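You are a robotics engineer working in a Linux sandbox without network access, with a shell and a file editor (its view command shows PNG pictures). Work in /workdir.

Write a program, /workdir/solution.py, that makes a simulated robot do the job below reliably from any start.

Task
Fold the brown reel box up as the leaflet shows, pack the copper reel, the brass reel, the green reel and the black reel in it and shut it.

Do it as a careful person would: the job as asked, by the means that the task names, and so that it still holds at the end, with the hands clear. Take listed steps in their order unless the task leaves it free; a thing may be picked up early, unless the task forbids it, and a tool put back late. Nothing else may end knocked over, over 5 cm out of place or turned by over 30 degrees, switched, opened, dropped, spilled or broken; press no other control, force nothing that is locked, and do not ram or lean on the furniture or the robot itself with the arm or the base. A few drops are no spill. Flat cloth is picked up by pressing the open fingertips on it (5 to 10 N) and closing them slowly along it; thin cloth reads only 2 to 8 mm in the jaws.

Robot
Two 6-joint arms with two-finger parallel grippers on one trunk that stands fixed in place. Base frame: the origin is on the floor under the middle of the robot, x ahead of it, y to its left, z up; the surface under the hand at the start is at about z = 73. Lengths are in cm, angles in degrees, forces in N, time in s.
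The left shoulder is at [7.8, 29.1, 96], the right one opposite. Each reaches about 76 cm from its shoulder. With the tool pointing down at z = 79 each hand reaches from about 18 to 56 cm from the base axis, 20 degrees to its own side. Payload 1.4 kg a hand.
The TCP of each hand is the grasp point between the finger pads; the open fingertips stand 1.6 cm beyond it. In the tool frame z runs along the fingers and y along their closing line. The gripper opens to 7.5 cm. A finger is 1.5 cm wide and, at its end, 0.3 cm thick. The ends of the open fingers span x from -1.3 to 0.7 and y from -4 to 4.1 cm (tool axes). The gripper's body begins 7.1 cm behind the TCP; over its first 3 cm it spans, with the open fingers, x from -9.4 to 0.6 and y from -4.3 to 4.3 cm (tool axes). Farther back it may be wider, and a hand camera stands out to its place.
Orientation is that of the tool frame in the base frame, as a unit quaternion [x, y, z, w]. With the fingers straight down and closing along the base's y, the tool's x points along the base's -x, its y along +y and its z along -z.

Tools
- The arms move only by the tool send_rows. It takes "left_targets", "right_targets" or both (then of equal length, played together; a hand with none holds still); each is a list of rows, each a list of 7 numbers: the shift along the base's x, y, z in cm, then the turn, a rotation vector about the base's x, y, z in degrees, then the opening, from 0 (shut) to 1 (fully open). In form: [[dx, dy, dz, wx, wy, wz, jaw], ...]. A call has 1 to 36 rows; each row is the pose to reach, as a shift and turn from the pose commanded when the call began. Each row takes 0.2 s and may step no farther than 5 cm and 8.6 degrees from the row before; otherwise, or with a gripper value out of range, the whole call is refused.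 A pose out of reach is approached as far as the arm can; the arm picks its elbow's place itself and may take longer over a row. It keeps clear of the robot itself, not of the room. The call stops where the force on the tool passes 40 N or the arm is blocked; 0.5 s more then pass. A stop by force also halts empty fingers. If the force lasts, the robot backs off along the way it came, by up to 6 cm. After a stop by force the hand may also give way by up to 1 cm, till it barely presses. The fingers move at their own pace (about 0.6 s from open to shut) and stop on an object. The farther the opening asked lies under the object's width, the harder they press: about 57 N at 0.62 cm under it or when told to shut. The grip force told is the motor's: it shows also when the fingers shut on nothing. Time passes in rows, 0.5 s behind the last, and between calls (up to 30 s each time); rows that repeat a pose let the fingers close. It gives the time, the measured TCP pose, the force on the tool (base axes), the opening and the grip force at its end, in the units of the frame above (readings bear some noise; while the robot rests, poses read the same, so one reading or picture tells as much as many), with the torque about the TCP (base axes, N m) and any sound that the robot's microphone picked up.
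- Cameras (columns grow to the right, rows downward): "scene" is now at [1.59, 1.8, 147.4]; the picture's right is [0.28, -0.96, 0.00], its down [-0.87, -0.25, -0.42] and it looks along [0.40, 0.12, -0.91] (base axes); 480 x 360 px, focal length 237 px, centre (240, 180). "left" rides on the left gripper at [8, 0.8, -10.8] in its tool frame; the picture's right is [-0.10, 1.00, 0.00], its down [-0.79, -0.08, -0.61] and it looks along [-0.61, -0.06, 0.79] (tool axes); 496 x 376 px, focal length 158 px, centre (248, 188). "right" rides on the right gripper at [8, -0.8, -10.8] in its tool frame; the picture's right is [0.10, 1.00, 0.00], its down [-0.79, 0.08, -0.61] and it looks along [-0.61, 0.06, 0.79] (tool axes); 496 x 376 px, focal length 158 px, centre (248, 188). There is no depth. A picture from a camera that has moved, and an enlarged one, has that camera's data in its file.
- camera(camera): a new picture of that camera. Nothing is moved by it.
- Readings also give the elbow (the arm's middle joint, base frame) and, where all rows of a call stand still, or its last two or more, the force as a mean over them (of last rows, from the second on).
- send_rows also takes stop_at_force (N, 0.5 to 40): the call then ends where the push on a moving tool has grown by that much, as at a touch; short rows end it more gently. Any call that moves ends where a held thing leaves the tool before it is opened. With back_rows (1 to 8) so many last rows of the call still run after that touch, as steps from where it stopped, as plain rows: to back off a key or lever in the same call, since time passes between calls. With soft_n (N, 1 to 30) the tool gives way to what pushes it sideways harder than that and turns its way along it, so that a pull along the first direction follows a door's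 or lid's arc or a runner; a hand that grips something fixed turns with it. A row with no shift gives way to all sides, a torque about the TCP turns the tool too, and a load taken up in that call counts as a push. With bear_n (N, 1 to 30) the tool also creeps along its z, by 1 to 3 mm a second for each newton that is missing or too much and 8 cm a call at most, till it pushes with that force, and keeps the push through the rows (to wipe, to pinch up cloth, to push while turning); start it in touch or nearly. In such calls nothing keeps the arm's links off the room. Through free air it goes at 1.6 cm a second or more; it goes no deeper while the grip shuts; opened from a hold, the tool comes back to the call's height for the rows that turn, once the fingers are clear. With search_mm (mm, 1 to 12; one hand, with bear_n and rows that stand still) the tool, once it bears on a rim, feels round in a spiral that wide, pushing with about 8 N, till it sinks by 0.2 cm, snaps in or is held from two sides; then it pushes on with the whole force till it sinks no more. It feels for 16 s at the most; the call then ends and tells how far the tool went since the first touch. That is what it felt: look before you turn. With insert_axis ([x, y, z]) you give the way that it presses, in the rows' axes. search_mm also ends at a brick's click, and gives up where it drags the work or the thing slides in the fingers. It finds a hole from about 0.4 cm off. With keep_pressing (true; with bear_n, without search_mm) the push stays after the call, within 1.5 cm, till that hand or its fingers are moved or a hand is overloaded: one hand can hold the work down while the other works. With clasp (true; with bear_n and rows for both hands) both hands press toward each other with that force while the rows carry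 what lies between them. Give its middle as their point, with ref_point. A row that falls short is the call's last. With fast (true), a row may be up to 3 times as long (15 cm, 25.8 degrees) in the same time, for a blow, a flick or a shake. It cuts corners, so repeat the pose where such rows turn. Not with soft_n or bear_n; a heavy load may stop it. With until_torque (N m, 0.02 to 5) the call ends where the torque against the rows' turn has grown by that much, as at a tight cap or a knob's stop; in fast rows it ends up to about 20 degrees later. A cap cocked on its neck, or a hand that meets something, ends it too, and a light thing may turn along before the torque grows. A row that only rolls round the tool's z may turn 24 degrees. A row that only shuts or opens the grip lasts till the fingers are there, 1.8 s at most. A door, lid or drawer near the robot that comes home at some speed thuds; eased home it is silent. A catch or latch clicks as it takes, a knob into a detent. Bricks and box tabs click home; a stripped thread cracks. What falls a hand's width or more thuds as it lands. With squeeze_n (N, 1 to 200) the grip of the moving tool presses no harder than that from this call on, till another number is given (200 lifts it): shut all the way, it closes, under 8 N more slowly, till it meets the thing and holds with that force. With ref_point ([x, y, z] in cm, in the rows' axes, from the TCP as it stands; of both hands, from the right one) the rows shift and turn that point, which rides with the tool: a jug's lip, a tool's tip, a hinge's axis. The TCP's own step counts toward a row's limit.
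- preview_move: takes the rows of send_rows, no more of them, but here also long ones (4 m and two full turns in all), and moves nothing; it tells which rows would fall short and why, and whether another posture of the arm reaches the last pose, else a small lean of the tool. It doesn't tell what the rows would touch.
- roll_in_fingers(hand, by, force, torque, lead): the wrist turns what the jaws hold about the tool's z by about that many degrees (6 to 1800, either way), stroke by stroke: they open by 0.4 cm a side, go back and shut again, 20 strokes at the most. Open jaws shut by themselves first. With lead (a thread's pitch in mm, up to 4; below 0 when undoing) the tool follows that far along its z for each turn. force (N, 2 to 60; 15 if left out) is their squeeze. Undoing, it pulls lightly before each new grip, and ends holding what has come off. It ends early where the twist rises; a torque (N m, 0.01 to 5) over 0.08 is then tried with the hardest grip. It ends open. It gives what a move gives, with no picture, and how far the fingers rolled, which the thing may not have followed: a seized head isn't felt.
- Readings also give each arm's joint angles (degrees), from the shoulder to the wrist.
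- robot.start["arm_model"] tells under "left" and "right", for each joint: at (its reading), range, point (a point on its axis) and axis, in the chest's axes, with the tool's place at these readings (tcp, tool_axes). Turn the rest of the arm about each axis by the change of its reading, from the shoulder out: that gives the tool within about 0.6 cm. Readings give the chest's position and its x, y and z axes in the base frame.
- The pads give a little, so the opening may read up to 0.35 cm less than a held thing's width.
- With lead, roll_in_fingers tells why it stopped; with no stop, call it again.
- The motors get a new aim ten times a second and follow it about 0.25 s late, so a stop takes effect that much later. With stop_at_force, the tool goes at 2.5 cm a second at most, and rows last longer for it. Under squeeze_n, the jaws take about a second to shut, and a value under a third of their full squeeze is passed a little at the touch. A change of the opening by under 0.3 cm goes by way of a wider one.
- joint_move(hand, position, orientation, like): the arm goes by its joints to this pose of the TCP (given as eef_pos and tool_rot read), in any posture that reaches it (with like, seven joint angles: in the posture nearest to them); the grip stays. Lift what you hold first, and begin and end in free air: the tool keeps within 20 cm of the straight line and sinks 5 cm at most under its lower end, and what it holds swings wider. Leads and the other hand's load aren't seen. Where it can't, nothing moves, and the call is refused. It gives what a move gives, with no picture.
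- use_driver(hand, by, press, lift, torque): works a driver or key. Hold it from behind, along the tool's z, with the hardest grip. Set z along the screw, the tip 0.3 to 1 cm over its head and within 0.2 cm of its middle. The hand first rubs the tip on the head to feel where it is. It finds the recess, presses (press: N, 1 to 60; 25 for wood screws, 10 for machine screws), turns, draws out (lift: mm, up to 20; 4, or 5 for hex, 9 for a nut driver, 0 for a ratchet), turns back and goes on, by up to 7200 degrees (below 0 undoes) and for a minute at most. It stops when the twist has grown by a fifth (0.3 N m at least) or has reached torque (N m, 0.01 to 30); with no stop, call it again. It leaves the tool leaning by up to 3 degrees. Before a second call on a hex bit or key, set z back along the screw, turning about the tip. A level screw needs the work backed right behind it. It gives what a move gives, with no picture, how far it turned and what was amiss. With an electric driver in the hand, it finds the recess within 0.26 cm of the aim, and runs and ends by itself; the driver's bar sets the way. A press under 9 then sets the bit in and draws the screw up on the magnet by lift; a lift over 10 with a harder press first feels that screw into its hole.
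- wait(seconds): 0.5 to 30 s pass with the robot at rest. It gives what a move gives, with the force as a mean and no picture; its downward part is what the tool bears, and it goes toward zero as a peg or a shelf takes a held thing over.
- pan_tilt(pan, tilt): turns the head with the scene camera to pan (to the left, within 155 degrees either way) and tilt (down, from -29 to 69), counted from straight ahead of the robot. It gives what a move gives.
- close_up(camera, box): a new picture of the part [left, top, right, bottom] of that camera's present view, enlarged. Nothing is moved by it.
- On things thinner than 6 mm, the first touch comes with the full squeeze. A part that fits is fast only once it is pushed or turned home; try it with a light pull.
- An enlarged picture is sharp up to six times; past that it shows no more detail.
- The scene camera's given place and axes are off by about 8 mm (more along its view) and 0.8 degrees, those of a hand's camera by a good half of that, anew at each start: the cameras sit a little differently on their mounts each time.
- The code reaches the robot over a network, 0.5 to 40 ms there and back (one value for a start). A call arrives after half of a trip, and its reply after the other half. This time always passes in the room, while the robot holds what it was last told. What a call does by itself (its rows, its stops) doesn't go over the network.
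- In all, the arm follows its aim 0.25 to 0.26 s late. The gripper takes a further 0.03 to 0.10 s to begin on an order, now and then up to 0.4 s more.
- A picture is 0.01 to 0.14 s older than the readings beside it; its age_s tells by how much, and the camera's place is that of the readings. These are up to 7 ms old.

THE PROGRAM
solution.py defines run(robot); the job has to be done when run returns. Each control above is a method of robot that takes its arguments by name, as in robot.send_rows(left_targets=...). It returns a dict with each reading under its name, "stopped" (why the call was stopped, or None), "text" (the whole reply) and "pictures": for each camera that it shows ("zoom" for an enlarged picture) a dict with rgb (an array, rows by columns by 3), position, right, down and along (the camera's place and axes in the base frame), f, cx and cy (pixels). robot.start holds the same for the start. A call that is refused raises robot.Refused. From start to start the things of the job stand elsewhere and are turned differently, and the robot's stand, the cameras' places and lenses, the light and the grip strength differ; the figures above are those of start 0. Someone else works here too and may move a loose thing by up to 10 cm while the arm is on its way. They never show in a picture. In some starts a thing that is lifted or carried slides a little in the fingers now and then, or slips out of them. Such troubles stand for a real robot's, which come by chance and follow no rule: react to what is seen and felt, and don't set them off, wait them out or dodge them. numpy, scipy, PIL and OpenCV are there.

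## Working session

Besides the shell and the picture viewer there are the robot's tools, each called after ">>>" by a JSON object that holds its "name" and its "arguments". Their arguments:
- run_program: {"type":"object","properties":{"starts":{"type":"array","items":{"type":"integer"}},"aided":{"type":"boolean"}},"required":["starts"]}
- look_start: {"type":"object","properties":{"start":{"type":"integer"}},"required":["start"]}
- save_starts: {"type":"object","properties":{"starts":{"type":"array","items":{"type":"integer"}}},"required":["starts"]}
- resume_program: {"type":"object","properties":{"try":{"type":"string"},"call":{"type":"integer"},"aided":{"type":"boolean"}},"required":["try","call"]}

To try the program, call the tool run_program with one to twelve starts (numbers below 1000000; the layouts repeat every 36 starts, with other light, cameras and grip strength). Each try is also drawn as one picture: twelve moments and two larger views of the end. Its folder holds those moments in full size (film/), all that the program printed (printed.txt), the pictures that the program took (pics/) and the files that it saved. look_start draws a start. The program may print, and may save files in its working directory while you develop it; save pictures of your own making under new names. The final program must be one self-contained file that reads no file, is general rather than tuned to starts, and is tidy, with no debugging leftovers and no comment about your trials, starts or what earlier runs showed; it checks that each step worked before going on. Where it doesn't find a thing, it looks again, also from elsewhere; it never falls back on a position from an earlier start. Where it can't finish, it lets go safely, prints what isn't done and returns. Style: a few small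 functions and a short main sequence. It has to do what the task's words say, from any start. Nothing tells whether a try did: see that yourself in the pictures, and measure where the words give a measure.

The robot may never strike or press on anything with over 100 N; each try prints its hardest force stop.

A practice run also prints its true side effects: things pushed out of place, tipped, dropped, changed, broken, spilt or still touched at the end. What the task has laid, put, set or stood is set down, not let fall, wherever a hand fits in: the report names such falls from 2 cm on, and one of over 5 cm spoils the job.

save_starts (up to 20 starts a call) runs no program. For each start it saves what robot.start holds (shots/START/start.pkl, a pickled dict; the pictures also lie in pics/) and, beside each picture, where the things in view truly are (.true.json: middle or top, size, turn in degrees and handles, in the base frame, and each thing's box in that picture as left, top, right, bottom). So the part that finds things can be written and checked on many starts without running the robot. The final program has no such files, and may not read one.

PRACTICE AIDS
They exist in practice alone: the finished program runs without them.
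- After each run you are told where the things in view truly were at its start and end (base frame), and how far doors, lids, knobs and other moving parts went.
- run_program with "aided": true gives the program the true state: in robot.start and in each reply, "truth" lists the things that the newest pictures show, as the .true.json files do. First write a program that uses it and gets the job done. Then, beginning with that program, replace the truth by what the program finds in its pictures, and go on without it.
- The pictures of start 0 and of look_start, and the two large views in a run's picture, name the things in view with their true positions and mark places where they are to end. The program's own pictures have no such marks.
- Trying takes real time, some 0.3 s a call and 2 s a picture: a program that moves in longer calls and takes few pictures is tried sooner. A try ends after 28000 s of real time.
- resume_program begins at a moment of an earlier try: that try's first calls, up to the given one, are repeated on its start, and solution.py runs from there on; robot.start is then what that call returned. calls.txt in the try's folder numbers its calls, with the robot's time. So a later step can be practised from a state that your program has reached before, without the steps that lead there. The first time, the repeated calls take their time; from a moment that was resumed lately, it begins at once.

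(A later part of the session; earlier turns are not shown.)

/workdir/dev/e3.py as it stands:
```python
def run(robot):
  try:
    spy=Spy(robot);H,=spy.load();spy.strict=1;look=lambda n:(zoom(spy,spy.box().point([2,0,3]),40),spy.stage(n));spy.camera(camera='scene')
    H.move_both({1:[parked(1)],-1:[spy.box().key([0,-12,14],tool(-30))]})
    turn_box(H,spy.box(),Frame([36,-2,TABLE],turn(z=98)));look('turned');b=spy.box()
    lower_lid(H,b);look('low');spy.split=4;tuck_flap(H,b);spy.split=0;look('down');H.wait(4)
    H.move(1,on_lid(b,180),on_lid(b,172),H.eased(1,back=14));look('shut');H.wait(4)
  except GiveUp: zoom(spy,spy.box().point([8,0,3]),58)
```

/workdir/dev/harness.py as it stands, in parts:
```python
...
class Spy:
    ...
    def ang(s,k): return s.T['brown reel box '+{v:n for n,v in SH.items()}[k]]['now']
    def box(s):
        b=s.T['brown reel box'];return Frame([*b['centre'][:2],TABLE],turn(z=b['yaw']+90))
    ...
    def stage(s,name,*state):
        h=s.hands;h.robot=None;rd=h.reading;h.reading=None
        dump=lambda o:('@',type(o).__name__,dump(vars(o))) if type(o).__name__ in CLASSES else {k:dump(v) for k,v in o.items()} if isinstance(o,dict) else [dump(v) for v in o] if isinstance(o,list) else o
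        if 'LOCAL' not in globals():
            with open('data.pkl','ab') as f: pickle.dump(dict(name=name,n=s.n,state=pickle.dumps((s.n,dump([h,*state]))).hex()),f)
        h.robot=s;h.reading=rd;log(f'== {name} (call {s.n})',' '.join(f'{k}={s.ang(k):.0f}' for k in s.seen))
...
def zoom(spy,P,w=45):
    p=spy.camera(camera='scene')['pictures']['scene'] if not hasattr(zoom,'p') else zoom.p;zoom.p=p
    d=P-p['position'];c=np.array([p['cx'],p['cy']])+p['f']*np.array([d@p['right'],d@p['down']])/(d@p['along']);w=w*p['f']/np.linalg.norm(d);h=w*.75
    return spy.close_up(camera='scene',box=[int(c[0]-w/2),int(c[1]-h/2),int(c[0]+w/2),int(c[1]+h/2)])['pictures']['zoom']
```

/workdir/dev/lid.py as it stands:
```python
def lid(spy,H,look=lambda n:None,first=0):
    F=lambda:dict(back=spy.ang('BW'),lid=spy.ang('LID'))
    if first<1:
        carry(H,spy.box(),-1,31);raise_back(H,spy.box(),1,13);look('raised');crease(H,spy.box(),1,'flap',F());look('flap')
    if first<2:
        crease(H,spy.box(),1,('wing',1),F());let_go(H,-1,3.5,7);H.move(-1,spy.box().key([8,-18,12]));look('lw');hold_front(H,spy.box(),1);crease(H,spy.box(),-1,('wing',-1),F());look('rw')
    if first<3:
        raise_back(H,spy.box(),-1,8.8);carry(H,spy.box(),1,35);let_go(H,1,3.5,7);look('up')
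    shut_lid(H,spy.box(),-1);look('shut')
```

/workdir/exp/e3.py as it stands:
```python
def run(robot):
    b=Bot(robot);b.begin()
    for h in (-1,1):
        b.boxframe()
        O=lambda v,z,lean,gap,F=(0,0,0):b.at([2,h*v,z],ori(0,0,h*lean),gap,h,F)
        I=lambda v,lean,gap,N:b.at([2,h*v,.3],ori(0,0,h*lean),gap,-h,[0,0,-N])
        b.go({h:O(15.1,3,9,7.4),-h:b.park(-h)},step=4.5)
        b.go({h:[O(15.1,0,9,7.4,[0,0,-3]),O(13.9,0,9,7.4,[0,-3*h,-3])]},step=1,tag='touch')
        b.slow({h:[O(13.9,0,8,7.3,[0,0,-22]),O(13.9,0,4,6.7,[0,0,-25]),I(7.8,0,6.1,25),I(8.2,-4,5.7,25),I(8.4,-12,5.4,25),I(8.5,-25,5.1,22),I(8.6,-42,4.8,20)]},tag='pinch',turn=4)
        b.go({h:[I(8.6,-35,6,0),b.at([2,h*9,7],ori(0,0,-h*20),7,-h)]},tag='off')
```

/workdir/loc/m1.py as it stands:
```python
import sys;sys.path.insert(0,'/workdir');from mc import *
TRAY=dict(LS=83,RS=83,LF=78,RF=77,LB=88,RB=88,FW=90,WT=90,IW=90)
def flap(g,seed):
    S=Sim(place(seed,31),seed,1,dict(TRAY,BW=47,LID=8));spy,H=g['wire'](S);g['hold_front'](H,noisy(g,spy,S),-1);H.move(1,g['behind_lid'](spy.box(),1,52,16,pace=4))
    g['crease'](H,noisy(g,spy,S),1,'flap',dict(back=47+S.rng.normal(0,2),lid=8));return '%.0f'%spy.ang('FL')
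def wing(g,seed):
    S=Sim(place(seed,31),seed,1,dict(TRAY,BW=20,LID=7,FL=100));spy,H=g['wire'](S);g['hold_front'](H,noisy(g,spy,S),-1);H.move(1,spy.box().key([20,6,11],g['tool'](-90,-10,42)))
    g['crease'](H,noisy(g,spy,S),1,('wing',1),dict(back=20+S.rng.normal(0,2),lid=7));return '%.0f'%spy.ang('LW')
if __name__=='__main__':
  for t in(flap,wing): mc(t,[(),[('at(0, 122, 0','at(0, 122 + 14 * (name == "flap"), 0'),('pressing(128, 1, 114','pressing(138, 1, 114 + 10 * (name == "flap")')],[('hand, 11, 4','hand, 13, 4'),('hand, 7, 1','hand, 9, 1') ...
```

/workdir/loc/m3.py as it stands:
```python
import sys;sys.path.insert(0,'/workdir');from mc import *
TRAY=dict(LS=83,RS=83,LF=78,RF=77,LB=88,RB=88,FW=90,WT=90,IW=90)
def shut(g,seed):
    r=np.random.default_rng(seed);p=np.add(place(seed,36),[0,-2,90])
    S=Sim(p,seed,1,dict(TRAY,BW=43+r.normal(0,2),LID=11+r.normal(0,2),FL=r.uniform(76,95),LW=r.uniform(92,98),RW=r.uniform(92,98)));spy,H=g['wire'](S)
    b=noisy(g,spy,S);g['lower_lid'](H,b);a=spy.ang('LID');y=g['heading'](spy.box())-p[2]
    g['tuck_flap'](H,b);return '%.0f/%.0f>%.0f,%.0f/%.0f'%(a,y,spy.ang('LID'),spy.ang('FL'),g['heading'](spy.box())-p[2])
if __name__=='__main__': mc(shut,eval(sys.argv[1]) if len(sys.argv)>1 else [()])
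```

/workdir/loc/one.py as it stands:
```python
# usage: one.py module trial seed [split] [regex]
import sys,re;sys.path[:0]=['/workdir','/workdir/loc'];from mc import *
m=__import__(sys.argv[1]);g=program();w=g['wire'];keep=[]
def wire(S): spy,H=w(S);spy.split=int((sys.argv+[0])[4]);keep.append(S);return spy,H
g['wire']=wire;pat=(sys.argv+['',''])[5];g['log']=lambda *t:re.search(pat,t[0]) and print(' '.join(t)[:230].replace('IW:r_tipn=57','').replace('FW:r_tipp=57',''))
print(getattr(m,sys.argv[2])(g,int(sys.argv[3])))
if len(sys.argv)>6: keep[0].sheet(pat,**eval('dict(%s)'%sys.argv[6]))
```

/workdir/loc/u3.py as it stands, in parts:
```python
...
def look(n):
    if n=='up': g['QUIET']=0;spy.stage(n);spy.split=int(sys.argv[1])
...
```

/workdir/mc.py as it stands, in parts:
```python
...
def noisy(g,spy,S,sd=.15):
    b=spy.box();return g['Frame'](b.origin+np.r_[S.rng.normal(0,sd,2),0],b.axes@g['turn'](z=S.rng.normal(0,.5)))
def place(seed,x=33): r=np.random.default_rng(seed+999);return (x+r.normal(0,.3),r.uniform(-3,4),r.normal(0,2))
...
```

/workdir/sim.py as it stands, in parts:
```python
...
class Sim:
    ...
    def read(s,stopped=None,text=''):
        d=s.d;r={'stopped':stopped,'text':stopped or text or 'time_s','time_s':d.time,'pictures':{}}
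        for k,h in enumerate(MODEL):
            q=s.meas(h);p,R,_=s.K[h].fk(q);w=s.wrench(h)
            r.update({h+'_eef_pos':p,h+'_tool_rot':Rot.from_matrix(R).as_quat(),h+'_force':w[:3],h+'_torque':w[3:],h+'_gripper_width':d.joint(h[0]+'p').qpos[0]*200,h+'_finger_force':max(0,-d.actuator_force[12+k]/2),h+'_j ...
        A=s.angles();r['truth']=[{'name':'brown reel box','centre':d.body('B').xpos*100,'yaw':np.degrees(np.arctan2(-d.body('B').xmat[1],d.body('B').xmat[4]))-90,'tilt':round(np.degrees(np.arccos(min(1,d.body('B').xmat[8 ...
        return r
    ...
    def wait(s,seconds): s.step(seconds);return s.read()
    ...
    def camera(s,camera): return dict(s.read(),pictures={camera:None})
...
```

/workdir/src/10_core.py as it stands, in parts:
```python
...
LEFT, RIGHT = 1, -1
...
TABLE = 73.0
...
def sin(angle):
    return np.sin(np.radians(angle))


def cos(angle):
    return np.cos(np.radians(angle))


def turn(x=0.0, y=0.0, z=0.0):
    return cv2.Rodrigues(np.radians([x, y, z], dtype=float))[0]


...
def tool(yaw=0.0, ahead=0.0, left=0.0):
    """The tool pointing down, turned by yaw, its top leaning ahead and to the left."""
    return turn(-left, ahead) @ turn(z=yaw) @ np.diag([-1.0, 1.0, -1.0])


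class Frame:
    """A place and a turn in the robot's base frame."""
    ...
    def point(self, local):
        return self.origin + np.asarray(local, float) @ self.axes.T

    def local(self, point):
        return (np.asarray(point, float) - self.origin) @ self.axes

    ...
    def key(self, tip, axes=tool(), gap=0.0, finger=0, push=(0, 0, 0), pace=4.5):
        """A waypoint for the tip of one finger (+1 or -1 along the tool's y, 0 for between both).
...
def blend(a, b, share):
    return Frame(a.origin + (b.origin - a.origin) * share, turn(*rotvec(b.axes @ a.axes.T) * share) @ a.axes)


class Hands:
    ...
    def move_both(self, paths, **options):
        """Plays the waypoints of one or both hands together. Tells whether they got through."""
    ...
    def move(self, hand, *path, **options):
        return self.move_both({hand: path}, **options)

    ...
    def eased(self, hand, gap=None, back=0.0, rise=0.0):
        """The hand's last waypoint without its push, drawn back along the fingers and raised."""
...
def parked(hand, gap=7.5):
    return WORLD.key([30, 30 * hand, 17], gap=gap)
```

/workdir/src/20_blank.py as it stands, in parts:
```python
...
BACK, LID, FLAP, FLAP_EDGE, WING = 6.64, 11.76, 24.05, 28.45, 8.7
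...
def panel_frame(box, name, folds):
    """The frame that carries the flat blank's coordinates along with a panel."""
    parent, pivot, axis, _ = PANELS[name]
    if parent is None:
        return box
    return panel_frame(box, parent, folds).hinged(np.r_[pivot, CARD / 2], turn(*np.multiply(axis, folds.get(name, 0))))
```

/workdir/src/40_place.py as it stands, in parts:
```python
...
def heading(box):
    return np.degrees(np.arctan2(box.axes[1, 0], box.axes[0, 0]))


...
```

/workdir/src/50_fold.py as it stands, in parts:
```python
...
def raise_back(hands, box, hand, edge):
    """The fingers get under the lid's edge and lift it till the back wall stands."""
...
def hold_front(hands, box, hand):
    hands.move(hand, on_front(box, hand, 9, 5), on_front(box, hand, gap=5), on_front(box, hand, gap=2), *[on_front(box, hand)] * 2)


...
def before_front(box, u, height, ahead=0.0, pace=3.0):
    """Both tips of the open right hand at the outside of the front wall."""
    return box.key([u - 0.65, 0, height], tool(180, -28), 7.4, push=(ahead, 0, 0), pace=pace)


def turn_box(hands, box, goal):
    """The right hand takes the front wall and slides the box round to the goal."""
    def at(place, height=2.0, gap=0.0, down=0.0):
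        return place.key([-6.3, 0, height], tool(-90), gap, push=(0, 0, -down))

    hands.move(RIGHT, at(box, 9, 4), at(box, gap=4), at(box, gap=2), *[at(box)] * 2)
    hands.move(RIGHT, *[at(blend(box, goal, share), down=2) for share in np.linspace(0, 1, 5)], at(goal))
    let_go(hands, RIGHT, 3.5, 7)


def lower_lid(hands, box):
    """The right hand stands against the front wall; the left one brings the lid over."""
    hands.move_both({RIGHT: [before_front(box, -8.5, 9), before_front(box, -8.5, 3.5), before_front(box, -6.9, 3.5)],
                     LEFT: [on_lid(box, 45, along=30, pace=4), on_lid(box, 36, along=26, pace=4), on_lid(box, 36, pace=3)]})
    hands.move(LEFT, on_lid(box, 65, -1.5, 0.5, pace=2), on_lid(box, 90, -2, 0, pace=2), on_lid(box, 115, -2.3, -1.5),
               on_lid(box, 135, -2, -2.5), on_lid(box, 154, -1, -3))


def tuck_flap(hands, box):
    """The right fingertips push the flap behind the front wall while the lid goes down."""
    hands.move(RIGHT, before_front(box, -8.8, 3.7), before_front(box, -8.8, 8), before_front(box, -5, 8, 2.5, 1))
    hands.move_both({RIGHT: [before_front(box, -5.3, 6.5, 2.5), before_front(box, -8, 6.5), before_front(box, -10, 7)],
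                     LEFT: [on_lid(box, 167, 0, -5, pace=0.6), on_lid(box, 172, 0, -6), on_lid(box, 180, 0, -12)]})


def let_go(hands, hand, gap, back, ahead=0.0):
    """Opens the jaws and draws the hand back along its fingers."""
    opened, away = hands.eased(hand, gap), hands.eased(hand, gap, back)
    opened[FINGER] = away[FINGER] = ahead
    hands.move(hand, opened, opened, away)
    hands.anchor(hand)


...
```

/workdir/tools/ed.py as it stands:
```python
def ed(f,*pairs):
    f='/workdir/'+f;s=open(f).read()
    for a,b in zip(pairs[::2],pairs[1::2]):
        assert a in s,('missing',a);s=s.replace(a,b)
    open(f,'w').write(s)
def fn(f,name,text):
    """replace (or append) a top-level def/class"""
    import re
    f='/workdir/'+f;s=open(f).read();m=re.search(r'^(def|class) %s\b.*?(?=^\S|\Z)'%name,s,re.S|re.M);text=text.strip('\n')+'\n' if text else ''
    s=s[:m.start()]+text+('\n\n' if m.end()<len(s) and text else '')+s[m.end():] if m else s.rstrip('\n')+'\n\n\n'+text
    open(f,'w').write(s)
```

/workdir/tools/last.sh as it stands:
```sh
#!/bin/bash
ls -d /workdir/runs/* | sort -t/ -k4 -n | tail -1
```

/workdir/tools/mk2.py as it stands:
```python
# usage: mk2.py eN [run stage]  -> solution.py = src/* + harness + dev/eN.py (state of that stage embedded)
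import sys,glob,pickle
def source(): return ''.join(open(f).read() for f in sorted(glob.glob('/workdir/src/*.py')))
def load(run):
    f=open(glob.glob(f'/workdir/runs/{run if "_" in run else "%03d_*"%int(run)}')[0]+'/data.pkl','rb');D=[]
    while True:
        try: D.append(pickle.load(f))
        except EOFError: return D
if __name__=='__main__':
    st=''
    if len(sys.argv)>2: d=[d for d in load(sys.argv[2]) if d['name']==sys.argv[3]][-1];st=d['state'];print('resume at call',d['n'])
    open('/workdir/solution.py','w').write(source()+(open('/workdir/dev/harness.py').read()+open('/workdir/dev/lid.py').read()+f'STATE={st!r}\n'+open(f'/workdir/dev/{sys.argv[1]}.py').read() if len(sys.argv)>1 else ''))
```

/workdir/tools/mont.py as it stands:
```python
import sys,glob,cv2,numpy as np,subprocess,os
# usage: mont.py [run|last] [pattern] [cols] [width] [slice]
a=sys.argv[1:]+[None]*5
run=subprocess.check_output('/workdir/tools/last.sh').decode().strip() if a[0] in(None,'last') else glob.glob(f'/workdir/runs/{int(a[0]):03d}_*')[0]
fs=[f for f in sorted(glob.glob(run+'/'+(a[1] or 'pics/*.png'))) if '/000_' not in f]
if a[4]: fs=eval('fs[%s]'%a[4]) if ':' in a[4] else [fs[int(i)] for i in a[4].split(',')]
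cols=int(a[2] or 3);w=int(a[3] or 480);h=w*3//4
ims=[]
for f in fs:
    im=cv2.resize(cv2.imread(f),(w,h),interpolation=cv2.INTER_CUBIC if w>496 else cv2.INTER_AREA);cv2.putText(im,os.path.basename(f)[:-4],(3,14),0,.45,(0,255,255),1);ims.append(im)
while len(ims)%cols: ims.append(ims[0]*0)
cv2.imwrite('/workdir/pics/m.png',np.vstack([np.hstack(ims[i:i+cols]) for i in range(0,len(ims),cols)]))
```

View /workdir/pics/m.png

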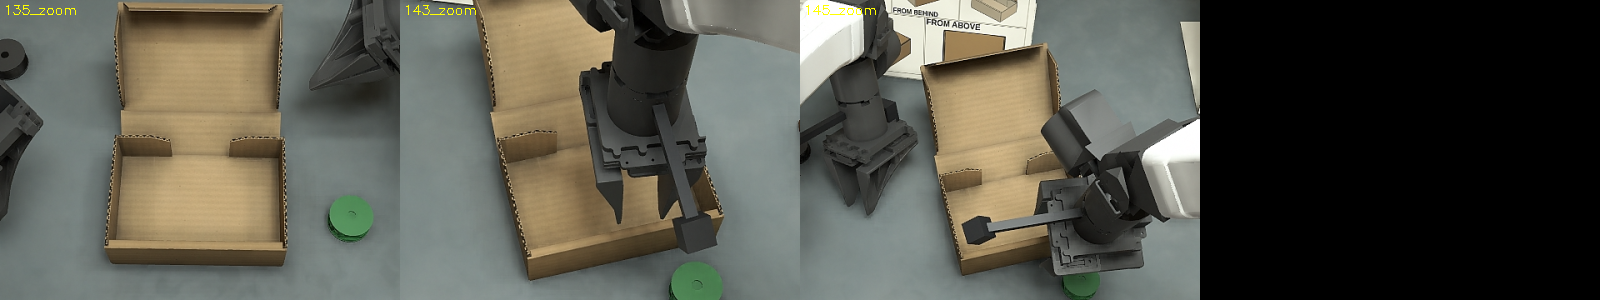

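```bash
cd /workdir && PYTHONPATH=tools python3 - <<'E'
from ed import *
f='src/50_fold.py'
fn(f,'turn_box','''
def turn_box(hands, box, goal):
    """The left hand takes the front wall and slides the box round to the goal."""
    def at(place, height=2.0, gap=0.0, down=0.0):
        return place.key([-6.3, 1, height], tool(-90), gap, push=(0, 0, -down))

    hands.move(LEFT, at(box, 9, 5), at(box, gap=5), at(box, gap=2), *[at(box)] * 2)
    hands.move(LEFT, *[at(blend(box, goal, share), down=2) for share in np.linspace(0, 1, 5)], at(goal))
    let_go(hands, LEFT, 3.5, 7)
''')
ed(f,'''    hands.move_both({RIGHT: [before_front(box, -8.5, 9)''','''    hands.move(LEFT, box.key([2, 0, 19], tool(-90, 10)), box.key([20, 0, 20], tool(-90, 35)))
    hands.move_both({RIGHT: [before_front(box, -8.5, 9)''')
ed('loc/m3.py','p=np.add(place(seed,36),[0,-2,90])','p=place(seed,33)',"    b=noisy(g,spy,S);g['lower","    g['turn_box'](H,noisy(g,spy,S),g['Frame']([36,-2,73],g['turn'](z=98)));p=(0,0,98);b=noisy(g,spy,S);g['lower")
ed('dev/e3.py',"H.move_both({1:[parked(1)],-1:[spy.box().key([0,-12,14],tool(-30))]})","H.move(-1,parked(-1))","b=spy.box()\n","b=spy.box()\n    if abs(heading(b)-98)>15: return\n")
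E
python3 loc/m3.py; python3 tools/mk2.py e3 37 up
```

```text
[] 64/-0>92,87/-1 64/1>92,87/1 63/1>92,97/1 65/1>92,95/1 63/0>92,96/0 64/0>92,91/0 62/-0>92,89/0 63/-1>92,96/-1 64/1>92,87/1 62/-1>92,91/-1
resume at call 102
```

>>> {"name": "resume_program", "arguments": {"try": "037_start0", "call": 102, "aided": true}}

```text
start 0: the program ran to its end; ended at 281 s after 21 calls; force stops 0; side effects: none; picture: runs/042_start0/film.png
truly, at the start (base frame, cm): brown reel box middle [38.1, 4.8, 73.1], turned -96.0 degrees; copper reel middle [19.8, -11.7, 74.0], turned -4.0 degrees; brown reel box inside top [38.3, 4.8, 73.3], turned -96.0 degrees; brass reel middle [21.8, 30.1, 74.0], turned -62.0 degrees; green reel middle [32.0, -16.0, 74.0], turned -86.0 degrees; black reel middle [53.9, 26.8, 74.0], turned -71.0 degrees; brown reel box right side middle [36.9, -6.9, 73.1], turned to 0.0 degrees (shut 90.0, open 0.0); brown reel box right front ear middle [27.7, -5.9, 73.1], turned to -0.0 degrees (shut 90.0, open 0.0); brown reel box right back ear middle [46.0, -7.8, 73.1], turned to 0.0 degrees (shut 90.0, open 0.0); brown reel box front wall middle [28.9, 5.7, 73.1], turned to -0.0 degrees (shut 90.0, open 0.0); brown reel box left front ear middle [30.1, 17.4, 73.1], turned to -0.0 degrees (shut 90.0, open 0.0); brown reel box wall top middle [26.1, 6.0, 73.1], turned to -0.0 degrees (shut 90.0, open 0.0); brown reel box inner wall middle [23.2, 6.3, 73.1], turned to -0.0 degrees (shut 90.0, open 0.0); brown reel box left side middle [39.3, 16.4, 73.1], turned to 0.0 degrees (shut 90.0, open 0.0); brown reel box back wall middle [47.3, 3.8, 73.1], turned to -0.0 degrees (shut 90.0, open 0.0); brown reel box right lid wing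 middle [55.1, -7.7, 73.1], turned to 0.0 degrees (shut 90.0, open 0.0)
truly, at the end (base frame, cm): brown reel box middle [36.3, -2.6, 73.1], turned 8.0 degrees; copper reel middle [19.0, -12.8, 74.0], turned -4.0 degrees; brown reel box inside top [36.3, -2.4, 73.3], turned 8.0 degrees; brass reel middle [21.8, 30.1, 74.0], turned -62.0 degrees; green reel middle [33.2, -14.0, 74.0], turned -85.0 degrees; black reel middle [53.9, 26.8, 74.0], turned -71.0 degrees; brown reel box lid flap middle [35.7, 1.8, 88.6], turned to 85.5 degrees (shut 90.0, open 0.0); brown reel box wall top middle [37.1, -8.8, 78.3], turned to 79.5 degrees (shut 90.0, open 0.0); brown reel box front wall middle [37.2, -9.2, 75.7], turned to 89.5 degrees (shut 90.0, open 0.0); brown reel box inner wall middle [37.1, -8.5, 75.9], turned to 99.6 degrees (shut 90.0, open 0.0); brown reel box lid middle [35.2, 5.5, 83.1], turned to 54.4 degrees (shut 90.0, open 0.0); brown reel box left lid wing middle [26.9, 2.5, 82.8], turned to 91.8 degrees (shut 90.0, open 0.0); brown reel box right lid wing middle [44.0, 4.8, 82.8], turned to 92.6 degrees (shut 90.0, open 0.0); brown reel box left side middle [27.2, -3.8, 75.7], turned to 89.7 degrees (shut 90.0, open 0.0); brown reel box right side middle [45.4, -1.3, 75.7], turned to 89.6 degrees (shut 90.0, open 0.0); brown reel box back wall middle [35.2, 5.6, 75.2], turned to 51.5 degrees (shut 90.0, open 0.0)
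truly, parts that move: brown reel box right side turns from 90 (shut) to 0 (open) degrees: 0 at the start, 0 to 89.6 on the way, 89.6 at the end; brown reel box right front ear turns from 90 (shut) to 0 (open) degrees: -0 at the start, -0 to -0 on the way, -0 at the end; brown reel box right back ear turns from 90 (shut) to 0 (open) degrees: 0 at the start, 0 to 90.1 on the way, 89.9 at the end; brown reel box front wall turns from 90 (shut) to 0 (open) degrees: -0 at the start, -0 to 89.8 on the way, 89.5 at the end; brown reel box left front ear turns from 90 (shut) to 0 (open) degrees: -0 at the start, -0 to -0 on the way, -0 at the end; brown reel box wall top turns from 90 (shut) to 0 (open) degrees: -0 at the start, -0 to 80.1 on the way, 79.5 at the end; brown reel box inner wall turns from 90 (shut) to 0 (open) degrees: -0 at the start, -0 to 100.3 on the way, 99.6 at the end; brown reel box left side turns from 90 (shut) to 0 (open) degrees: 0 at the start, 0 to 89.7 on the way, 89.7 at the end
```

```bash
cd /workdir && cat $(tools/last.sh)/log.txt | cut -c1-200; python3 tools/mont.py last 'pics/*zoom*.png' 4 400 -4:
```

```text
#104 run t=244 box(34.7,2.7,0.0;0/0) RS=89 LS=90 RB=89 LB=89 FW=90 WT=80 IW=99 BW=42 LID=10 FL=84 RW=93 LW=92 |r F3 w7.50 
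#105 turn_box t=248 |l F1 w0.85/57 
#106 turn_box t=252 box(36.3,-1.5,0.3;97/1) |l e-0.1,0.4,0.0 F1 w0.85/57 
#107 let_go t=254 box(36.3,-1.5,0.0;98/0) BW=40 |l F6 w3.44 
== turned (call 110) RS=89 LS=90 RB=89 LB=89 FW=90 WT=80 IW=100 BW=40 LID=9 FL=84 RW=93 LW=92
#111 lower_lid t=257 |l F2 w0.01 
#112 lower_lid t=261 |l F1 w0.01 |r F1 w7.50 
#113 lower_lid t=265 box(36.1,-1.2,0.5;98/4) BW=90 LID=67 |l e-0.2,0.8,-0.9 F4 w0.01 
== low (call 114) RS=89 LS=90 RB=90 LB=90 FW=90 WT=80 IW=100 BW=90 LID=67 FL=84 RW=93 LW=92
#115 tuck_flap.4 t=266 box(36.2,-1.9,0.0;98/0) LID=64 |r F2 w7.50 
#116 tuck_flap.8 t=268 FL=120 |r e0.1,0.1,0.4 F4 w7.50 
#117 tuck_flap.4 t=269 box(35.9,-1.1,0.0;98/0) LID=84 FL=95 |l F3 w0.01 |r F1 w7.50 
#118 tuck_flap.8 t=270 LID=93 FL=89 |l e-0.6,1.7,-0.9 F17 w0.01 |r e-0.4,-0.2,-0.3 F2 w7.50 
== down (call 119) RS=90 LS=90 RB=90 LB=90 FW=90 WT=80 IW=100 BW=90 LID=93 FL=89 RW=93 LW=92
#120 run(w) t=274 
#121 run t=276 box(36.3,-2.6,0.0;98/0) BW=52 LID=54 FL=86 |l F2 w0.01 
== shut (call 122) RS=90 LS=90 RB=90 LB=89 FW=90 WT=80 IW=100 BW=52 LID=54 FL=86 RW=93 LW=92
#123 run(w) t=281 
```

View /workdir/pics/m.png

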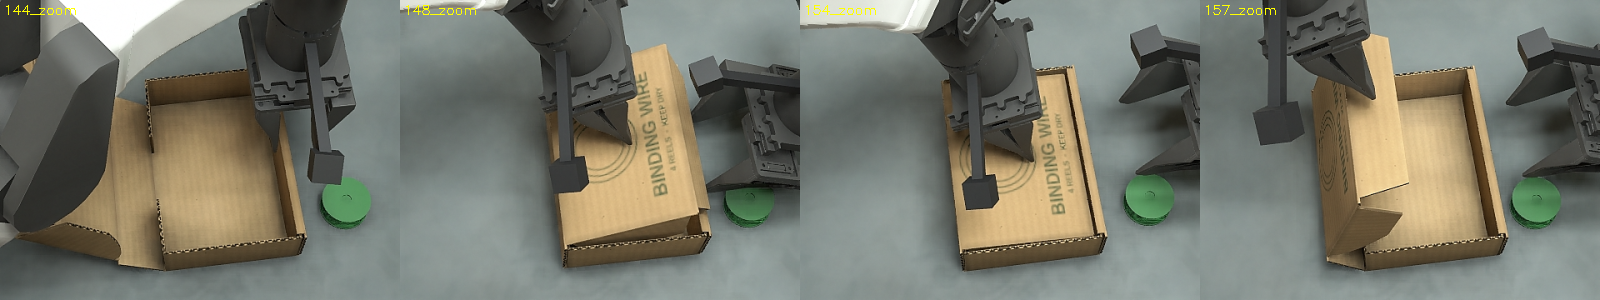

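```bash
cd /workdir
PYTHONPATH=tools python3 - <<'E'
from ed import *
f='src/50_fold.py'
fn(f,'on_lid','''
def on_lid(box, angle, ahead=0.0, up=0.0, along=17.0, pace=1.0):
    """The left fingertips on the outside of the lid, which has come so far round from the table."""
    folds = {"back": min(angle - 10, 90), "lid": max(angle - 90, 10)}
    tip = box.local(panel_frame(box, "lid", folds).point([along, 0, -0.3]))
    return box.key(tip, tool(-90, np.interp(angle, (50, 130), (55, 30))), push=(ahead, 0, up), pace=pace)
''')
ed(f,'''on_lid(box, 65, -1.5, 0.5, pace=2), on_lid(box, 90, -2, 0, pace=2), on_lid(box, 115, -2.3, -1.5),
               on_lid(box, 135, -2, -2.5), on_lid(box, 154, -1, -3))''','''on_lid(box, 65, -2, 0.5, pace=1.5), on_lid(box, 90, -2.5, 0, pace=1.5), on_lid(box, 115, -3.5, -2),
               on_lid(box, 135, -3, -3.5), on_lid(box, 150, -1.5, -4))''')
fn(f,'tuck_flap','''
def tuck_flap(hands, box):
    """The right fingertips fold the flap behind the front wall while the lid goes down."""
    def on_flap(lid, fold, force, off=0.0, pace=0.7):
        flap = panel_frame(box, "flap", {"back": 90, "lid": lid, "flap": fold})
        u, _, height = box.local(flap.point([FLAP + 3, 0, -off]))
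        return before_front(box, u, height - 0.3, force, pace)

    hands.move(RIGHT, before_front(box, -11, 4.5), before_front(box, -10.5, 11), on_flap(60, 50, 0, 1, 3))
    hands.move_both({RIGHT: [on_flap(60, 70, 1.5), on_flap(62, 92, 5), on_flap(67, 100, 7), on_flap(72, 108, 9)],
                     LEFT: [on_lid(box, 150, -2, -3), on_lid(box, 152, -4, -2), on_lid(box, 159, -5, -5), on_lid(box, 166, -6, -9)]})
    hands.move_both({RIGHT: [before_front(box, -8, 6.8), before_front(box, -10, 7)],
                     LEFT: [on_lid(box, 170, 0, -10), on_lid(box, 182, 0, -16)]})
''')
ed('loc/m3.py','FL=r.uniform(76,95)','FL=r.uniform(50,60)',"g['tuck_flap'](H,b);return '%.0f/%.0f>%.0f,%.0f/%.0f'%(a,y,spy.ang('LID'),spy.ang('FL'),g['heading'](spy.box())-p[2])","g['tuck_flap'](H,b);c=spy.ang('LID'),spy.ang('FL');H.move(1,H.eased(1),H.eased(1,back=10));H.wait(5);return '%.0f>%.0f,%.0f>%.0f(%.0f)'%(a,*c,spy.ang('LID'),S.rest[S.names.index('FL')])")
E
python3 loc/m3.py; python3 loc/one.py m3 shut 1 3 'tuck' "views=[(188,5)],span=26,at=(0,0,7),cols=5,W=300"| cut -c1-220|tail -10
```

```text
[] 56>92,86>94(62) 56>94,84>96(54) 54>96,82>96(60) 57>93,86>96(59) 51>78,31>38(48) 54>96,82>93(63) 51>84,8>42(32) 53>92,86>50(71) 53>58,64>26(65) 50>76,27>37(45)
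#29 tuck_flap.3 t=28 box(36.6,-2.4,0.0;99/0) |r F3 w7.40 BW:LB=2 LID:l_tipn=6
#30 tuck_flap.6 t=29 |r F5 w7.40 LID:l_tipn=6
#31 tuck_flap.9 t=30 FL=53 |r F7 w7.40 LID:l_tipn=5
#32 tuck_flap.3 t=31 box(36.8,-2.5,0.0;98/0) BW=88 LID=61 FL=73 |l F5 w-0.05 |r F7 w7.40 LID:l_tipn=5 FL:r_tipn=4
#33 tuck_flap.6 t=32 BW=84 LID=68 FL=90 |l F8 w-0.05 |r F10 w7.40 LID:l_tipn=6 FL:r_tipn=6 FL:r_tipp=4 LID:l_tipp=2
#34 tuck_flap.9 t=33 box(37.1,-2.2,0.0;98/0) LID=77 FL=101 |l F14 w-0.04 |r F11 w7.39 LID:l_tipp=10 LID:l_tipn=2 FL:r_tipp=5 FL:r_tipn=9 LB:LW=2 RB:RW=2
#35 tuck_flap.12 t=34 LID=80 FL=104 |l e0.3,0.7,-0.2 F17 w-0.05 |r e0.5,-0.1,0.1 F12 w7.39 LID:l_tipp=22 FL:r_tipp=9 FL:r_tipn=7 LB:LW=2
#36 tuck_flap.3 t=35 BW=87 LID=96 FL=82 |l F14 w-0.05 |r F4 w7.40 LID:l_tipp=22 FL:r_tipp=2 FL:r_tipn=8 LB:LW=4 FL:IW=6 RB:RW=2 B:FL=7
#37 tuck_flap.6 t=35 box(37.4,-2.1,0.0;98/0) BW=89 LID=94 FL=85 |l e0.6,0.5,-0.1 F20 w-0.05 |r F4 w7.40 B:FL=9 FL:IW=4 LID:l_tipp=28
55>94,85>96(54)
```

View /workdir/pics/m.png

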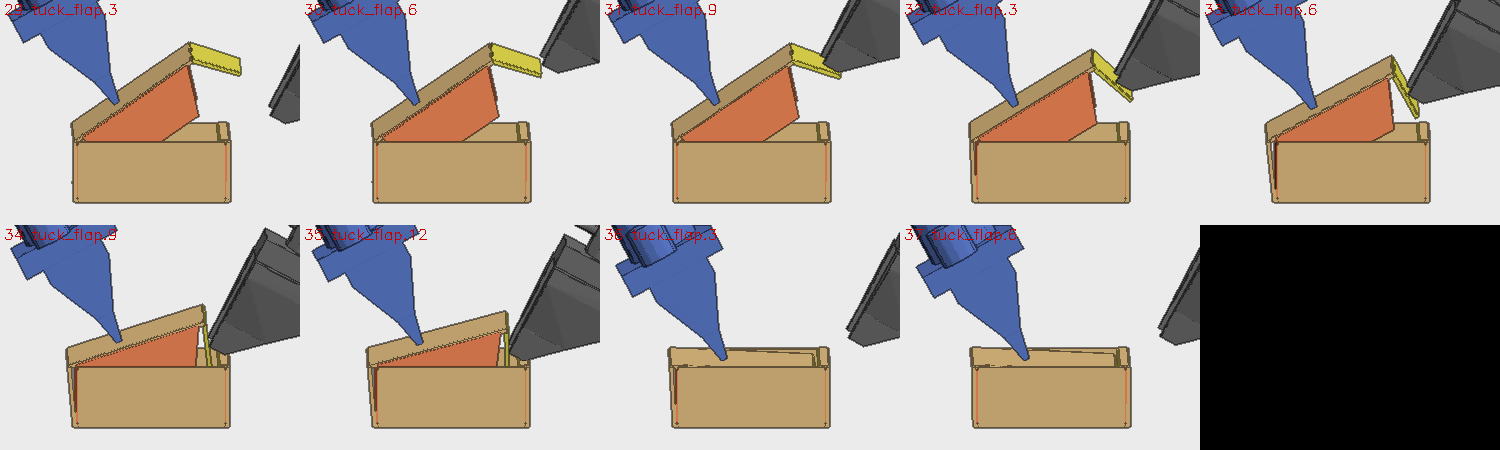

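```bash
cd /workdir && PYTHONPATH=tools python3 - <<'E'
from ed import *
f='src/50_fold.py'
fn(f,'crease','''
def at_crease(box, hand, name, folds):
    """Gives waypoints on the flap or a wing, by how far the lid is still raised and the panel folded."""
    hinge, outward, slant = ([FLAP, 4 * hand, 0.15], 0, 42) if name == "flap" else ([18.4, WING * hand, 0.15], 90, 30)

    def at(raised, fold, gap, roll=None, radius=3.0, finger=0, force=0.0, down=0.0, pace=3.0):
        lid = panel_frame(box, "lid", {part: folds[part] * raised for part in ("back", "lid")})
        frame = Frame(lid.point(hinge), lid.axes @ turn(z=outward * hand))
        axes = turn(y=90 - (fold if roll is None else roll)) @ tool(-90 * hand, 0, slant * hand)
        push = (-force * sin(fold), 0, force * cos(fold) - down)
        return frame.key([radius * cos(fold), 0, radius * sin(fold)], axes, gap, finger * hand, push, pace)

    return at


def grip_panel(hands, hand, at):
    hands.move(hand, at(1, 22, 6, 42, 7, pace=4.5), at(1, -15, 6, 38), at(1, 5, 2.5, 38), *[at(1, 38, 0)] * 2)


def fold_flap(hands, box, folds):
    """Rolls the flap only just past square: its spring has to hold the lid shut."""
    at = at_crease(box, LEFT, "flap", folds)
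    grip_panel(hands, LEFT, at)
    hands.move(LEFT, at(0.6, 70, 0), at(0.25, 90, 0, down=1), at(0, 103, 0, down=2), at(0.15, 85, 0), at(0.3, 70, 3, 80),
               at(0.3, 75, 5, 85, 10, pace=4))


def fold_wing(hands, box, hand, folds):
    """Grips a wing, lays the lid on the table, rolls the wing over and presses it flat."""
    def pressing(fold, gap, roll, force):
        return at(0, fold, gap, roll, 3.1, 1, force)

    at = at_crease(box, hand, "wing", folds)
    grip_panel(hands, hand, at)
    hands.move(hand, at(0.6, 70, 0), at(0.25, 100, 0, down=1), at(0, 122, 0, down=2))
    hands.move(hand, pressing(130, 1, 114, 7), pressing(155, 2.5, 105, 8), pressing(168, 3, 96, 12))
    hands.wait(1)
    hands.move(hand, pressing(155, 4, 95, 3), pressing(115, 6, 95, 1), at(0, 110, 6, 100, 14, 1, pace=4))
''')
ed('loc/m1.py',"g['crease'](H,noisy(g,spy,S),1,'flap',","g['fold_flap'](H,noisy(g,spy,S),","g['crease'](H,noisy(g,spy,S),1,('wing',1),","g['fold_wing'](H,noisy(g,spy,S),1,",'FL=100','FL=52')
s=open('loc/m1.py').read();open('loc/m1.py','w').write(s[:s.index('  for t in(')]+"  for t in(flap,wing): mc(t,eval(sys.argv[1]) if len(sys.argv)>1 else [()])\n")
E
python3 loc/m1.py; python3 loc/one.py m3 shut 4 3 'tuck' | cut -c1-200|tail -10;python3 loc/one.py m3 shut 8 3 'tuck' | cut -c1-200|tail -10
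```

```text
[] 46 51 52 48 48 48 50 94!stop 48 50
[] 98 97 98 98!ik 98 98!stop 97 97 98 97
#29 tuck_flap.3 t=29 box(36.3,-3.3,0.0;98/0) LID=47 |r F3 w7.40 BW:LB=3 BW:RB=3 LID:l_tipn=7
#30 tuck_flap.6 t=30 |r F6 w7.40 BW:LB=2 BW:RB=2 LID:l_tipn=7
#31 tuck_flap.9 t=30 LID=45 FL=63 |r F6 w7.40 BW:LB=2 BW:RB=2 LID:l_tipn=9 FL:r_tipp=3
#32 tuck_flap.3 t=31 box(36.6,-3.8,0.0;98/0) LID=43 FL=71 |l F6 w-0.05 |r F4 w7.40 BW:LB=2 BW:RB=2 LID:l_tipn=10 FL:r_tipp=2 FL:r_finn=3 FL:r_finp=2
#33 tuck_flap.6 t=32 box(36.6,-4.4,0.0;97/0) LID=39 FL=94 |l F9 w-0.05 |r F6 w7.40 BW:LB=2 BW:RB=2 LID:l_tipn=14 FL:r_finn=5 FL:r_finp=3
#34 tuck_flap.9 t=33 box(36.8,-5.1,0.0;97/0) LID=42 FL=114 |l F16 w-0.05 |r F7 w7.40 BW:LB=2 BW:RB=2 LID:l_tipn=18 FL:r_finp=9 FL:r_finn=5
#35 tuck_flap.12 t=34 box(36.9,-5.5,0.0;96/0) LID=43 FL=125 |l e0.6,-1.1,1.3 F17 w-0.05 |r e-0.2,1.0,0.3 F7 w7.41 BW:LB=2 BW:RB=2 LID:l_tipn=18 FL:r_finp=10 FL:r_finn=4
#36 tuck_flap.3 t=35 box(37.6,-5.9,0.0;98/0) LID=54 FL=63 |l F16 w-0.04 |r F4 w7.40 BW:LB=2 BW:RB=3 LID:l_tipn=22 FL:r_finp=11 FL:r_finn=6
#37 tuck_flap.6 t=35 box(38.1,-6.2,0.0;97/0) LID=57 |l e2.0,-1.3,1.3 F20 w-0.05 |r e0.5,-0.6,-0.1 F3 w7.39 BW:LB=3 BW:RB=3 LID:l_tipn=19 FL:r_finp=10 FL:r_finn=6 LID:l_tipp=21
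51>57,63>26(65)
#29 tuck_flap.3 t=29 box(36.8,-3.1,0.0;99/0) LID=48 |r F4 w7.40 BW:LB=3 BW:RB=2 LID:l_tipn=7
#30 tuck_flap.6 t=30 |r F5 w7.40 BW:LB=2 BW:RB=2 LID:l_tipn=7
#31 tuck_flap.9 t=30 box(37.1,-3.4,0.0;99/0) LID=45 FL=55 |r F8 w7.40 BW:LB=2 BW:RB=2 LID:l_tipn=11 FL:r_tipp=2 FL:r_tipn=2
#32 tuck_flap.3 t=31 box(37.4,-3.8,0.0;99/0) LID=42 |l F7 w-0.05 |r F5 w7.40 LID:l_tipn=11 FL:r_tipp=2 FL:r_finn=3 FL:r_finp=7
#33 tuck_flap.6 t=32 box(37.6,-4.6,0.0;99/0) RB=90 LB=90 BW=89 LID=37 FL=74 |l F9 w-0.05 |r F7 w7.40 BW:RB=2 LID:l_tipn=15 FL:r_finp=11 FL:r_finn=4
#34 tuck_flap.9 t=33 box(38.1,-6.0,0.0;99/0) BW=83 LID=40 FL=93 |l F17 w-0.05 |r F8 w7.41 LID:l_tipn=24 FL:r_finn=5 FL:r_finp=7
#35 tuck_flap.12 t=34 box(38.4,-7.1,0.0;98/0) BW=77 LID=43 |l e1.1,-1.0,1.9 F19 w-0.05 |r e0.2,1.5,1.3 F8 w7.40 LID:l_tipn=27 FL:r_finp=14 FL:r_finn=4
#36 tuck_flap.3 t=35 box(38.8,-11.6,0.0;104/0) BW=49 LID=23 FL=53 |l F2 w-0.05 |r F4 w7.40 LID:l_tipn=19 FL:r_finp=11 FL:r_finn=6
#37 tuck_flap.6 t=35 |l e-2.9,4.7,-5.4 F3 w-0.05 |r F4 w7.40 l_tipp:table=3
53>23,53>23(53)
```

```bash
cd /workdir && PYTHONPATH=tools python3 - <<'E'
from ed import *
f='src/50_fold.py'
ed(f,'along=17.0','along=18.5','on_lid(box, 135, -3, -3.5), on_lid(box, 150, -1.5, -4))','on_lid(box, 135, -2.5, -3.5), on_lid(box, 151, -0.3, -4.2))','on_lid(box, 150, -2, -3), on_lid(box, 152, -4, -2), on_lid(box, 159, -5, -5), on_lid(box, 166, -6, -9)','on_lid(box, 151, -0.5, -3), on_lid(box, 152, -2.5, -2.5), on_lid(box, 159, -4, -5), on_lid(box, 166, -4, -9)')
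E
python3 loc/m3.py "[(),[('along=18.5','along=17.5')],[('along=18.5','along=20')],[('(67, 100, 7), on_flap(72, 108, 9)','(67, 98, 6), on_flap(72, 102, 7)')]]"
cat > dev/e3.py <<'E'
def run(robot):
  try:
    spy=Spy(robot);H,=spy.load();spy.strict=1;look=lambda n:(zoom(spy,spy.box().point([2,0,3]),40),spy.stage(n));spy.camera(camera='scene')
    fold_flap(H,spy.box(),dict(back=43,lid=16));spy.stage('flap')
    fold_wing(H,spy.box(),1,dict(back=14,lid=6));let_go(H,-1,3.5,7);H.move(-1,spy.box().key([8,-18,12]));hold_front(H,spy.box(),1);fold_wing(H,spy.box(),-1,dict(back=13,lid=8));spy.stage('rw')
    raise_back(H,spy.box(),-1,8.8);let_go(H,1,3.5,7);H.move(-1,parked(-1));look('up')
    turn_box(H,spy.box(),Frame([36,-2,TABLE],turn(z=98)));look('turned');b=spy.box()
    if abs(heading(b)-98)>15: return
    lower_lid(H,b);look('low');spy.split=4;tuck_flap(H,b);spy.split=0;H.wait(4)
    H.move(1,H.eased(1),H.eased(1,back=14));look('shut');H.wait(5);H.wait(10)
  except GiveUp: zoom(spy,spy.box().point([8,0,3]),58)
E
python3 tools/mk2.py e3 35 raised
```

```text
[] 59>92,86>96(51) 59>87,17>44(35) 58>93,86>96(58) 60>87,22>44(41) 56>92,86>91(61) 58>94,85>96(55) 56>92,86>96(54) 58>92,86>95(58) 58>86,27>43(43) 55>93,86>95(57)
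['along=17.5'] 57>92,86>96(52) 57>92,86>96(52) 56>94,84>96(59) 59>92,86>95(58) 53>92,86>89(62) 56>93,85>96(56) 54>92,86>96(55) 55>92,86>94(59) 56>92,86>96(54) 52>93,86>94(58)
['along=20'] 60>88,2>45(25) 60>88,2>45(26) 60>88,9>44(32) 61>88,7>45(31) 59>69,98>35(60) 60>88,2>45(27) 58>88,9>44(31) 60>69,96>41(58) 61>87,14>73(34) 58>69,97>38(56)
['(67, 98, 6), on_flap(72, 102, 7)'] 59>87,12>44(32) 59>87,17>44(36) 58>87,23>44(42) 60>87,22>44(41) 56>92,86>93(60) 58>69,97>38(56) 56>87,23>44(40) 58>92,86>95(58) 58>86,27>43(43) 55>93,85>95(56)
resume at call 66
```

```bash
cd /workdir && sed -i 's/along=18.5/along=17.5/' src/50_fold.py && python3 tools/mk2.py e3 35 raised
```

```text
resume at call 66
```

>>> {"name": "resume_program", "arguments": {"try": "035_start0", "call": 66, "aided": true}}

```text
start 0: the program ran to its end; ended at 282 s after 45 calls; force stops 0; side effects: none; picture: runs/043_start0/film.png
truly, at the start (base frame, cm): brown reel box middle [38.1, 4.8, 73.1], turned -96.0 degrees; copper reel middle [19.8, -11.7, 74.0], turned -4.0 degrees; brown reel box inside top [38.3, 4.8, 73.3], turned -96.0 degrees; brass reel middle [21.8, 30.1, 74.0], turned -62.0 degrees; green reel middle [32.0, -16.0, 74.0], turned -86.0 degrees; black reel middle [53.9, 26.8, 74.0], turned -71.0 degrees; brown reel box right side middle [36.9, -6.9, 73.1], turned to 0.0 degrees (shut 90.0, open 0.0); brown reel box right front ear middle [27.7, -5.9, 73.1], turned to -0.0 degrees (shut 90.0, open 0.0); brown reel box right back ear middle [46.0, -7.8, 73.1], turned to 0.0 degrees (shut 90.0, open 0.0); brown reel box front wall middle [28.9, 5.7, 73.1], turned to -0.0 degrees (shut 90.0, open 0.0); brown reel box left front ear middle [30.1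, 17.4, 73.1], turned to -0.0 degrees (shut 90.0, open 0.0); brown reel box wall top middle [26.1, 6.0, 73.1], turned to -0.0 degrees (shut 90.0, open 0.0); brown reel box inner wall middle [23.2, 6.3, 73.1], turned to -0.0 degrees (shut 90.0, open 0.0); brown reel box left side middle [39.3, 16.4, 73.1], turned to 0.0 degrees (shut 90.0, open 0.0); brown reel box back wall middle [47.3, 3.8, 73.1], turned to -0.0 degrees (shut 90.0, open 0.0); brown reel box right lid wing middle [55.1, -7.7, 73.1], turned to 0.0 degrees (shut 90.0, open 0.0)
truly, at the end (base frame, cm): brown reel box middle [36.8, -3.1, 73.1], turned 8.0 degrees; copper reel middle [19.0, -12.8, 74.0], turned -4.0 degrees; brown reel box inside top [36.8, -2.9, 73.3], turned 8.0 degrees; brass reel middle [21.8, 30.1, 74.0], turned -62.0 degrees; green reel middle [33.3, -13.7, 74.0], turned -85.0 degrees; black reel middle [53.9, 26.8, 74.0], turned -71.0 degrees; brown reel box lid flap middle [36.0, 2.7, 90.7], turned to 30.3 degrees (shut 90.0, open 0.0); brown reel box wall top middle [37.7, -9.4, 78.3], turned to 79.7 degrees (shut 90.0, open 0.0); brown reel box front wall middle [37.8, -9.7, 75.7], turned to 89.5 degrees (shut 90.0, open 0.0); brown reel box inner wall middle [37.7, -9.0, 75.9], turned to 99.3 degrees (shut 90.0, open 0.0); brown reel box lid middle [35.7, 5.4, 83.2], turned to 50.8 degrees (shut 90.0, open 0.0); brown reel box left lid wing middle [27.3, 2.3, 83.1], turned to 89.7 degrees (shut 90.0, open 0.0); brown reel box right lid wing middle [44.5, 4.7, 83.1], turned to 92.6 degrees (shut 90.0, open 0.0); brown reel box left side middle [27.8, -4.3, 75.7], turned to 89.7 degrees (shut 90.0, open 0.0); brown reel box right side middle [45.9, -1.8, 75.7], turned to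 89.1 degrees (shut 90.0, open 0.0); brown reel box back wall middle [35.7, 5.1, 75.2], turned to 51.5 degrees (shut 90.0, open 0.0)
truly, parts that move: brown reel box right side turns from 90 (shut) to 0 (open) degrees: 0 at the start, 0 to 89.1 on the way, 89.1 at the end; brown reel box right front ear turns from 90 (shut) to 0 (open) degrees: -0 at the start, -0 to -0 on the way, -0 at the end; brown reel box right back ear turns from 90 (shut) to 0 (open) degrees: 0 at the start, 0 to 91.5 on the way, 91.5 at the end; brown reel box front wall turns from 90 (shut) to 0 (open) degrees: -0 at the start, -0 to 90.4 on the way, 89.5 at the end; brown reel box left front ear turns from 90 (shut) to 0 (open) degrees: -0 at the start, -0 to -0 on the way, -0 at the end; brown reel box wall top turns from 90 (shut) to 0 (open) degrees: -0 at the start, -0 to 81 on the way, 79.7 at the end; brown reel box inner wall turns from 90 (shut) to 0 (open) degrees: -0 at the start, -0 to 100.1 on the way, 99.3 at the end; brown reel box left side turns from 90 (shut) to 0 (open) degrees: 0 at the start, 0 to 89.8 on the way, 89.7 at the end
```

```bash
cd /workdir && cat $(tools/last.sh)/log.txt | cut -c1-200; python3 tools/mont.py last 'pics/*zoom*.png' 4 400 -4:
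```

```text
#68 grip_panel t=177 box(30.9,3.3,0.0;0/0) RS=89 LS=90 RB=89 LB=89 FW=90 WT=81 IW=100 BW=38 LID=22 FL=37 |l e0.2,-0.3,0.4 F4 w0.18/57 
#69 fold_flap t=180 BW=9 LID=8 FL=48 |l e0.1,-0.0,-0.5 F4 w4.97 
== flap (call 69) RS=89 LS=90 RB=89 LB=89 FW=90 WT=81 IW=100 BW=9 LID=8 FL=48
#70 grip_panel t=185 BW=13 LID=6 LW=37 |l F1 w0.19/57 
#71 fold_wing t=188 BW=0 LID=-1 LW=122 |l F5 w0.19/57 
#72 fold_wing t=190 LW=167 |l e-0.2,0.6,0.1 F12 w2.98 
#73 fold_wing(w) t=191 
#74 fold_wing t=193 box(31.0,2.8,0.1;-3/0) BW=15 LID=8 LW=94 |l e-0.4,0.1,-0.6 F2 w6.06 
#75 let_go t=195 LW=90 |r F3 w3.45 
#77 run t=199 |r F3 w0.00 
#78 hold_front t=204 box(30.7,2.8,0.0;-3/0) |l F4 w0.86/57 
#79 grip_panel t=207 BW=17 LID=2 RW=37 |r e0.7,-0.6,0.3 F3 w0.20/57 
#80 fold_wing t=211 BW=2 LID=-3 RW=123 |r e0.5,-0.6,-0.2 F8 w0.20/57 
#81 fold_wing t=213 box(30.4,2.8,0.0;-3/0) BW=-0 LID=0 RW=172 |r e-0.0,-0.5,-0.2 F11 w2.94 
#82 fold_wing(w) t=214 
#83 fold_wing t=216 BW=15 LID=6 RW=94 |r e-0.0,0.2,0.5 F6 w6.00 
== rw (call 83) RS=89 LS=90 RB=89 LB=89 FW=90 WT=81 IW=100 BW=15 LID=6 FL=47 LW=90 RW=94
#84 raise_back t=223 BW=86 LID=23 |r e2.8,-0.2,0.9 F5 w0.01 >>the left forearm leant on something, up to 7 N 
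#85 raise_back(w) t=225 LID=27 
#86 raise_back t=227 BW=90 LID=22 |r F2 w0.01 
#87 let_go t=229 box(30.0,2.6,0.0;-5/0) BW=39 LID=8 |l F2 w3.56 
#89 run t=232 |r F3 w7.48 
== up (call 91) RS=89 LS=90 RB=89 LB=90 FW=90 WT=80 IW=99 BW=39 LID=8 FL=48 LW=90 RW=93
#92 turn_box t=235 |l F3 w0.84/57 
#93 turn_box t=239 box(36.6,-1.8,0.2;97/1) |l F7 w0.83/57 
#94 let_go t=241 |l F3 w3.45 
== turned (call 96) RS=89 LS=90 RB=89 LB=89 FW=90 WT=80 IW=99 BW=39 LID=8 FL=48 LW=90 RW=93
#97 lower_lid t=244 |l F2 w0.03 
#98 lower_lid t=248 |l F2 w0.03 |r F0 w7.48 
#99 lower_lid t=252 BW=90 LID=61 |l e-0.3,0.9,-1.0 F4 w0.03 
== low (call 100) RS=89 LS=90 RB=90 LB=90 FW=90 WT=80 IW=99 BW=90 LID=61 FL=48 LW=90 RW=93
#101 tuck_flap.4 t=253 |r F2 w7.48 
#102 tuck_flap.8 t=254 |r F2 w7.48 
#103 tuck_flap.4 t=256 LID=64 FL=62 |l F2 w0.03 |r F2 w7.47 
#104 tuck_flap.8 t=257 box(36.6,-1.4,0.0;98/0) BW=86 LID=75 FL=80 |l F9 w0.03 |r F9 w7.47 
#105 tuck_flap.12 t=258 |l e-0.3,1.3,-0.1 F17 w0.03 |r e-0.0,0.3,1.6 F18 w7.47 
#106 tuck_flap.4 t=259 RB=92 BW=90 LID=87 FL=14 RW=93 |l e-0.3,1.0,-0.2 F21 w0.03 |r e0.0,0.1,0.4 F2 w7.48 
#107 run(w) t=264 
#108 run t=266 box(36.8,-3.1,0.0;98/0) BW=52 LID=51 FL=30 |l F1 w0.03 
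== shut (call 109) RS=89 LS=90 RB=92 LB=90 FW=90 WT=80 IW=99 BW=52 LID=51 FL=30 LW=90 RW=93
#110 run(w) t=271 
#111 run(w) t=282 
```

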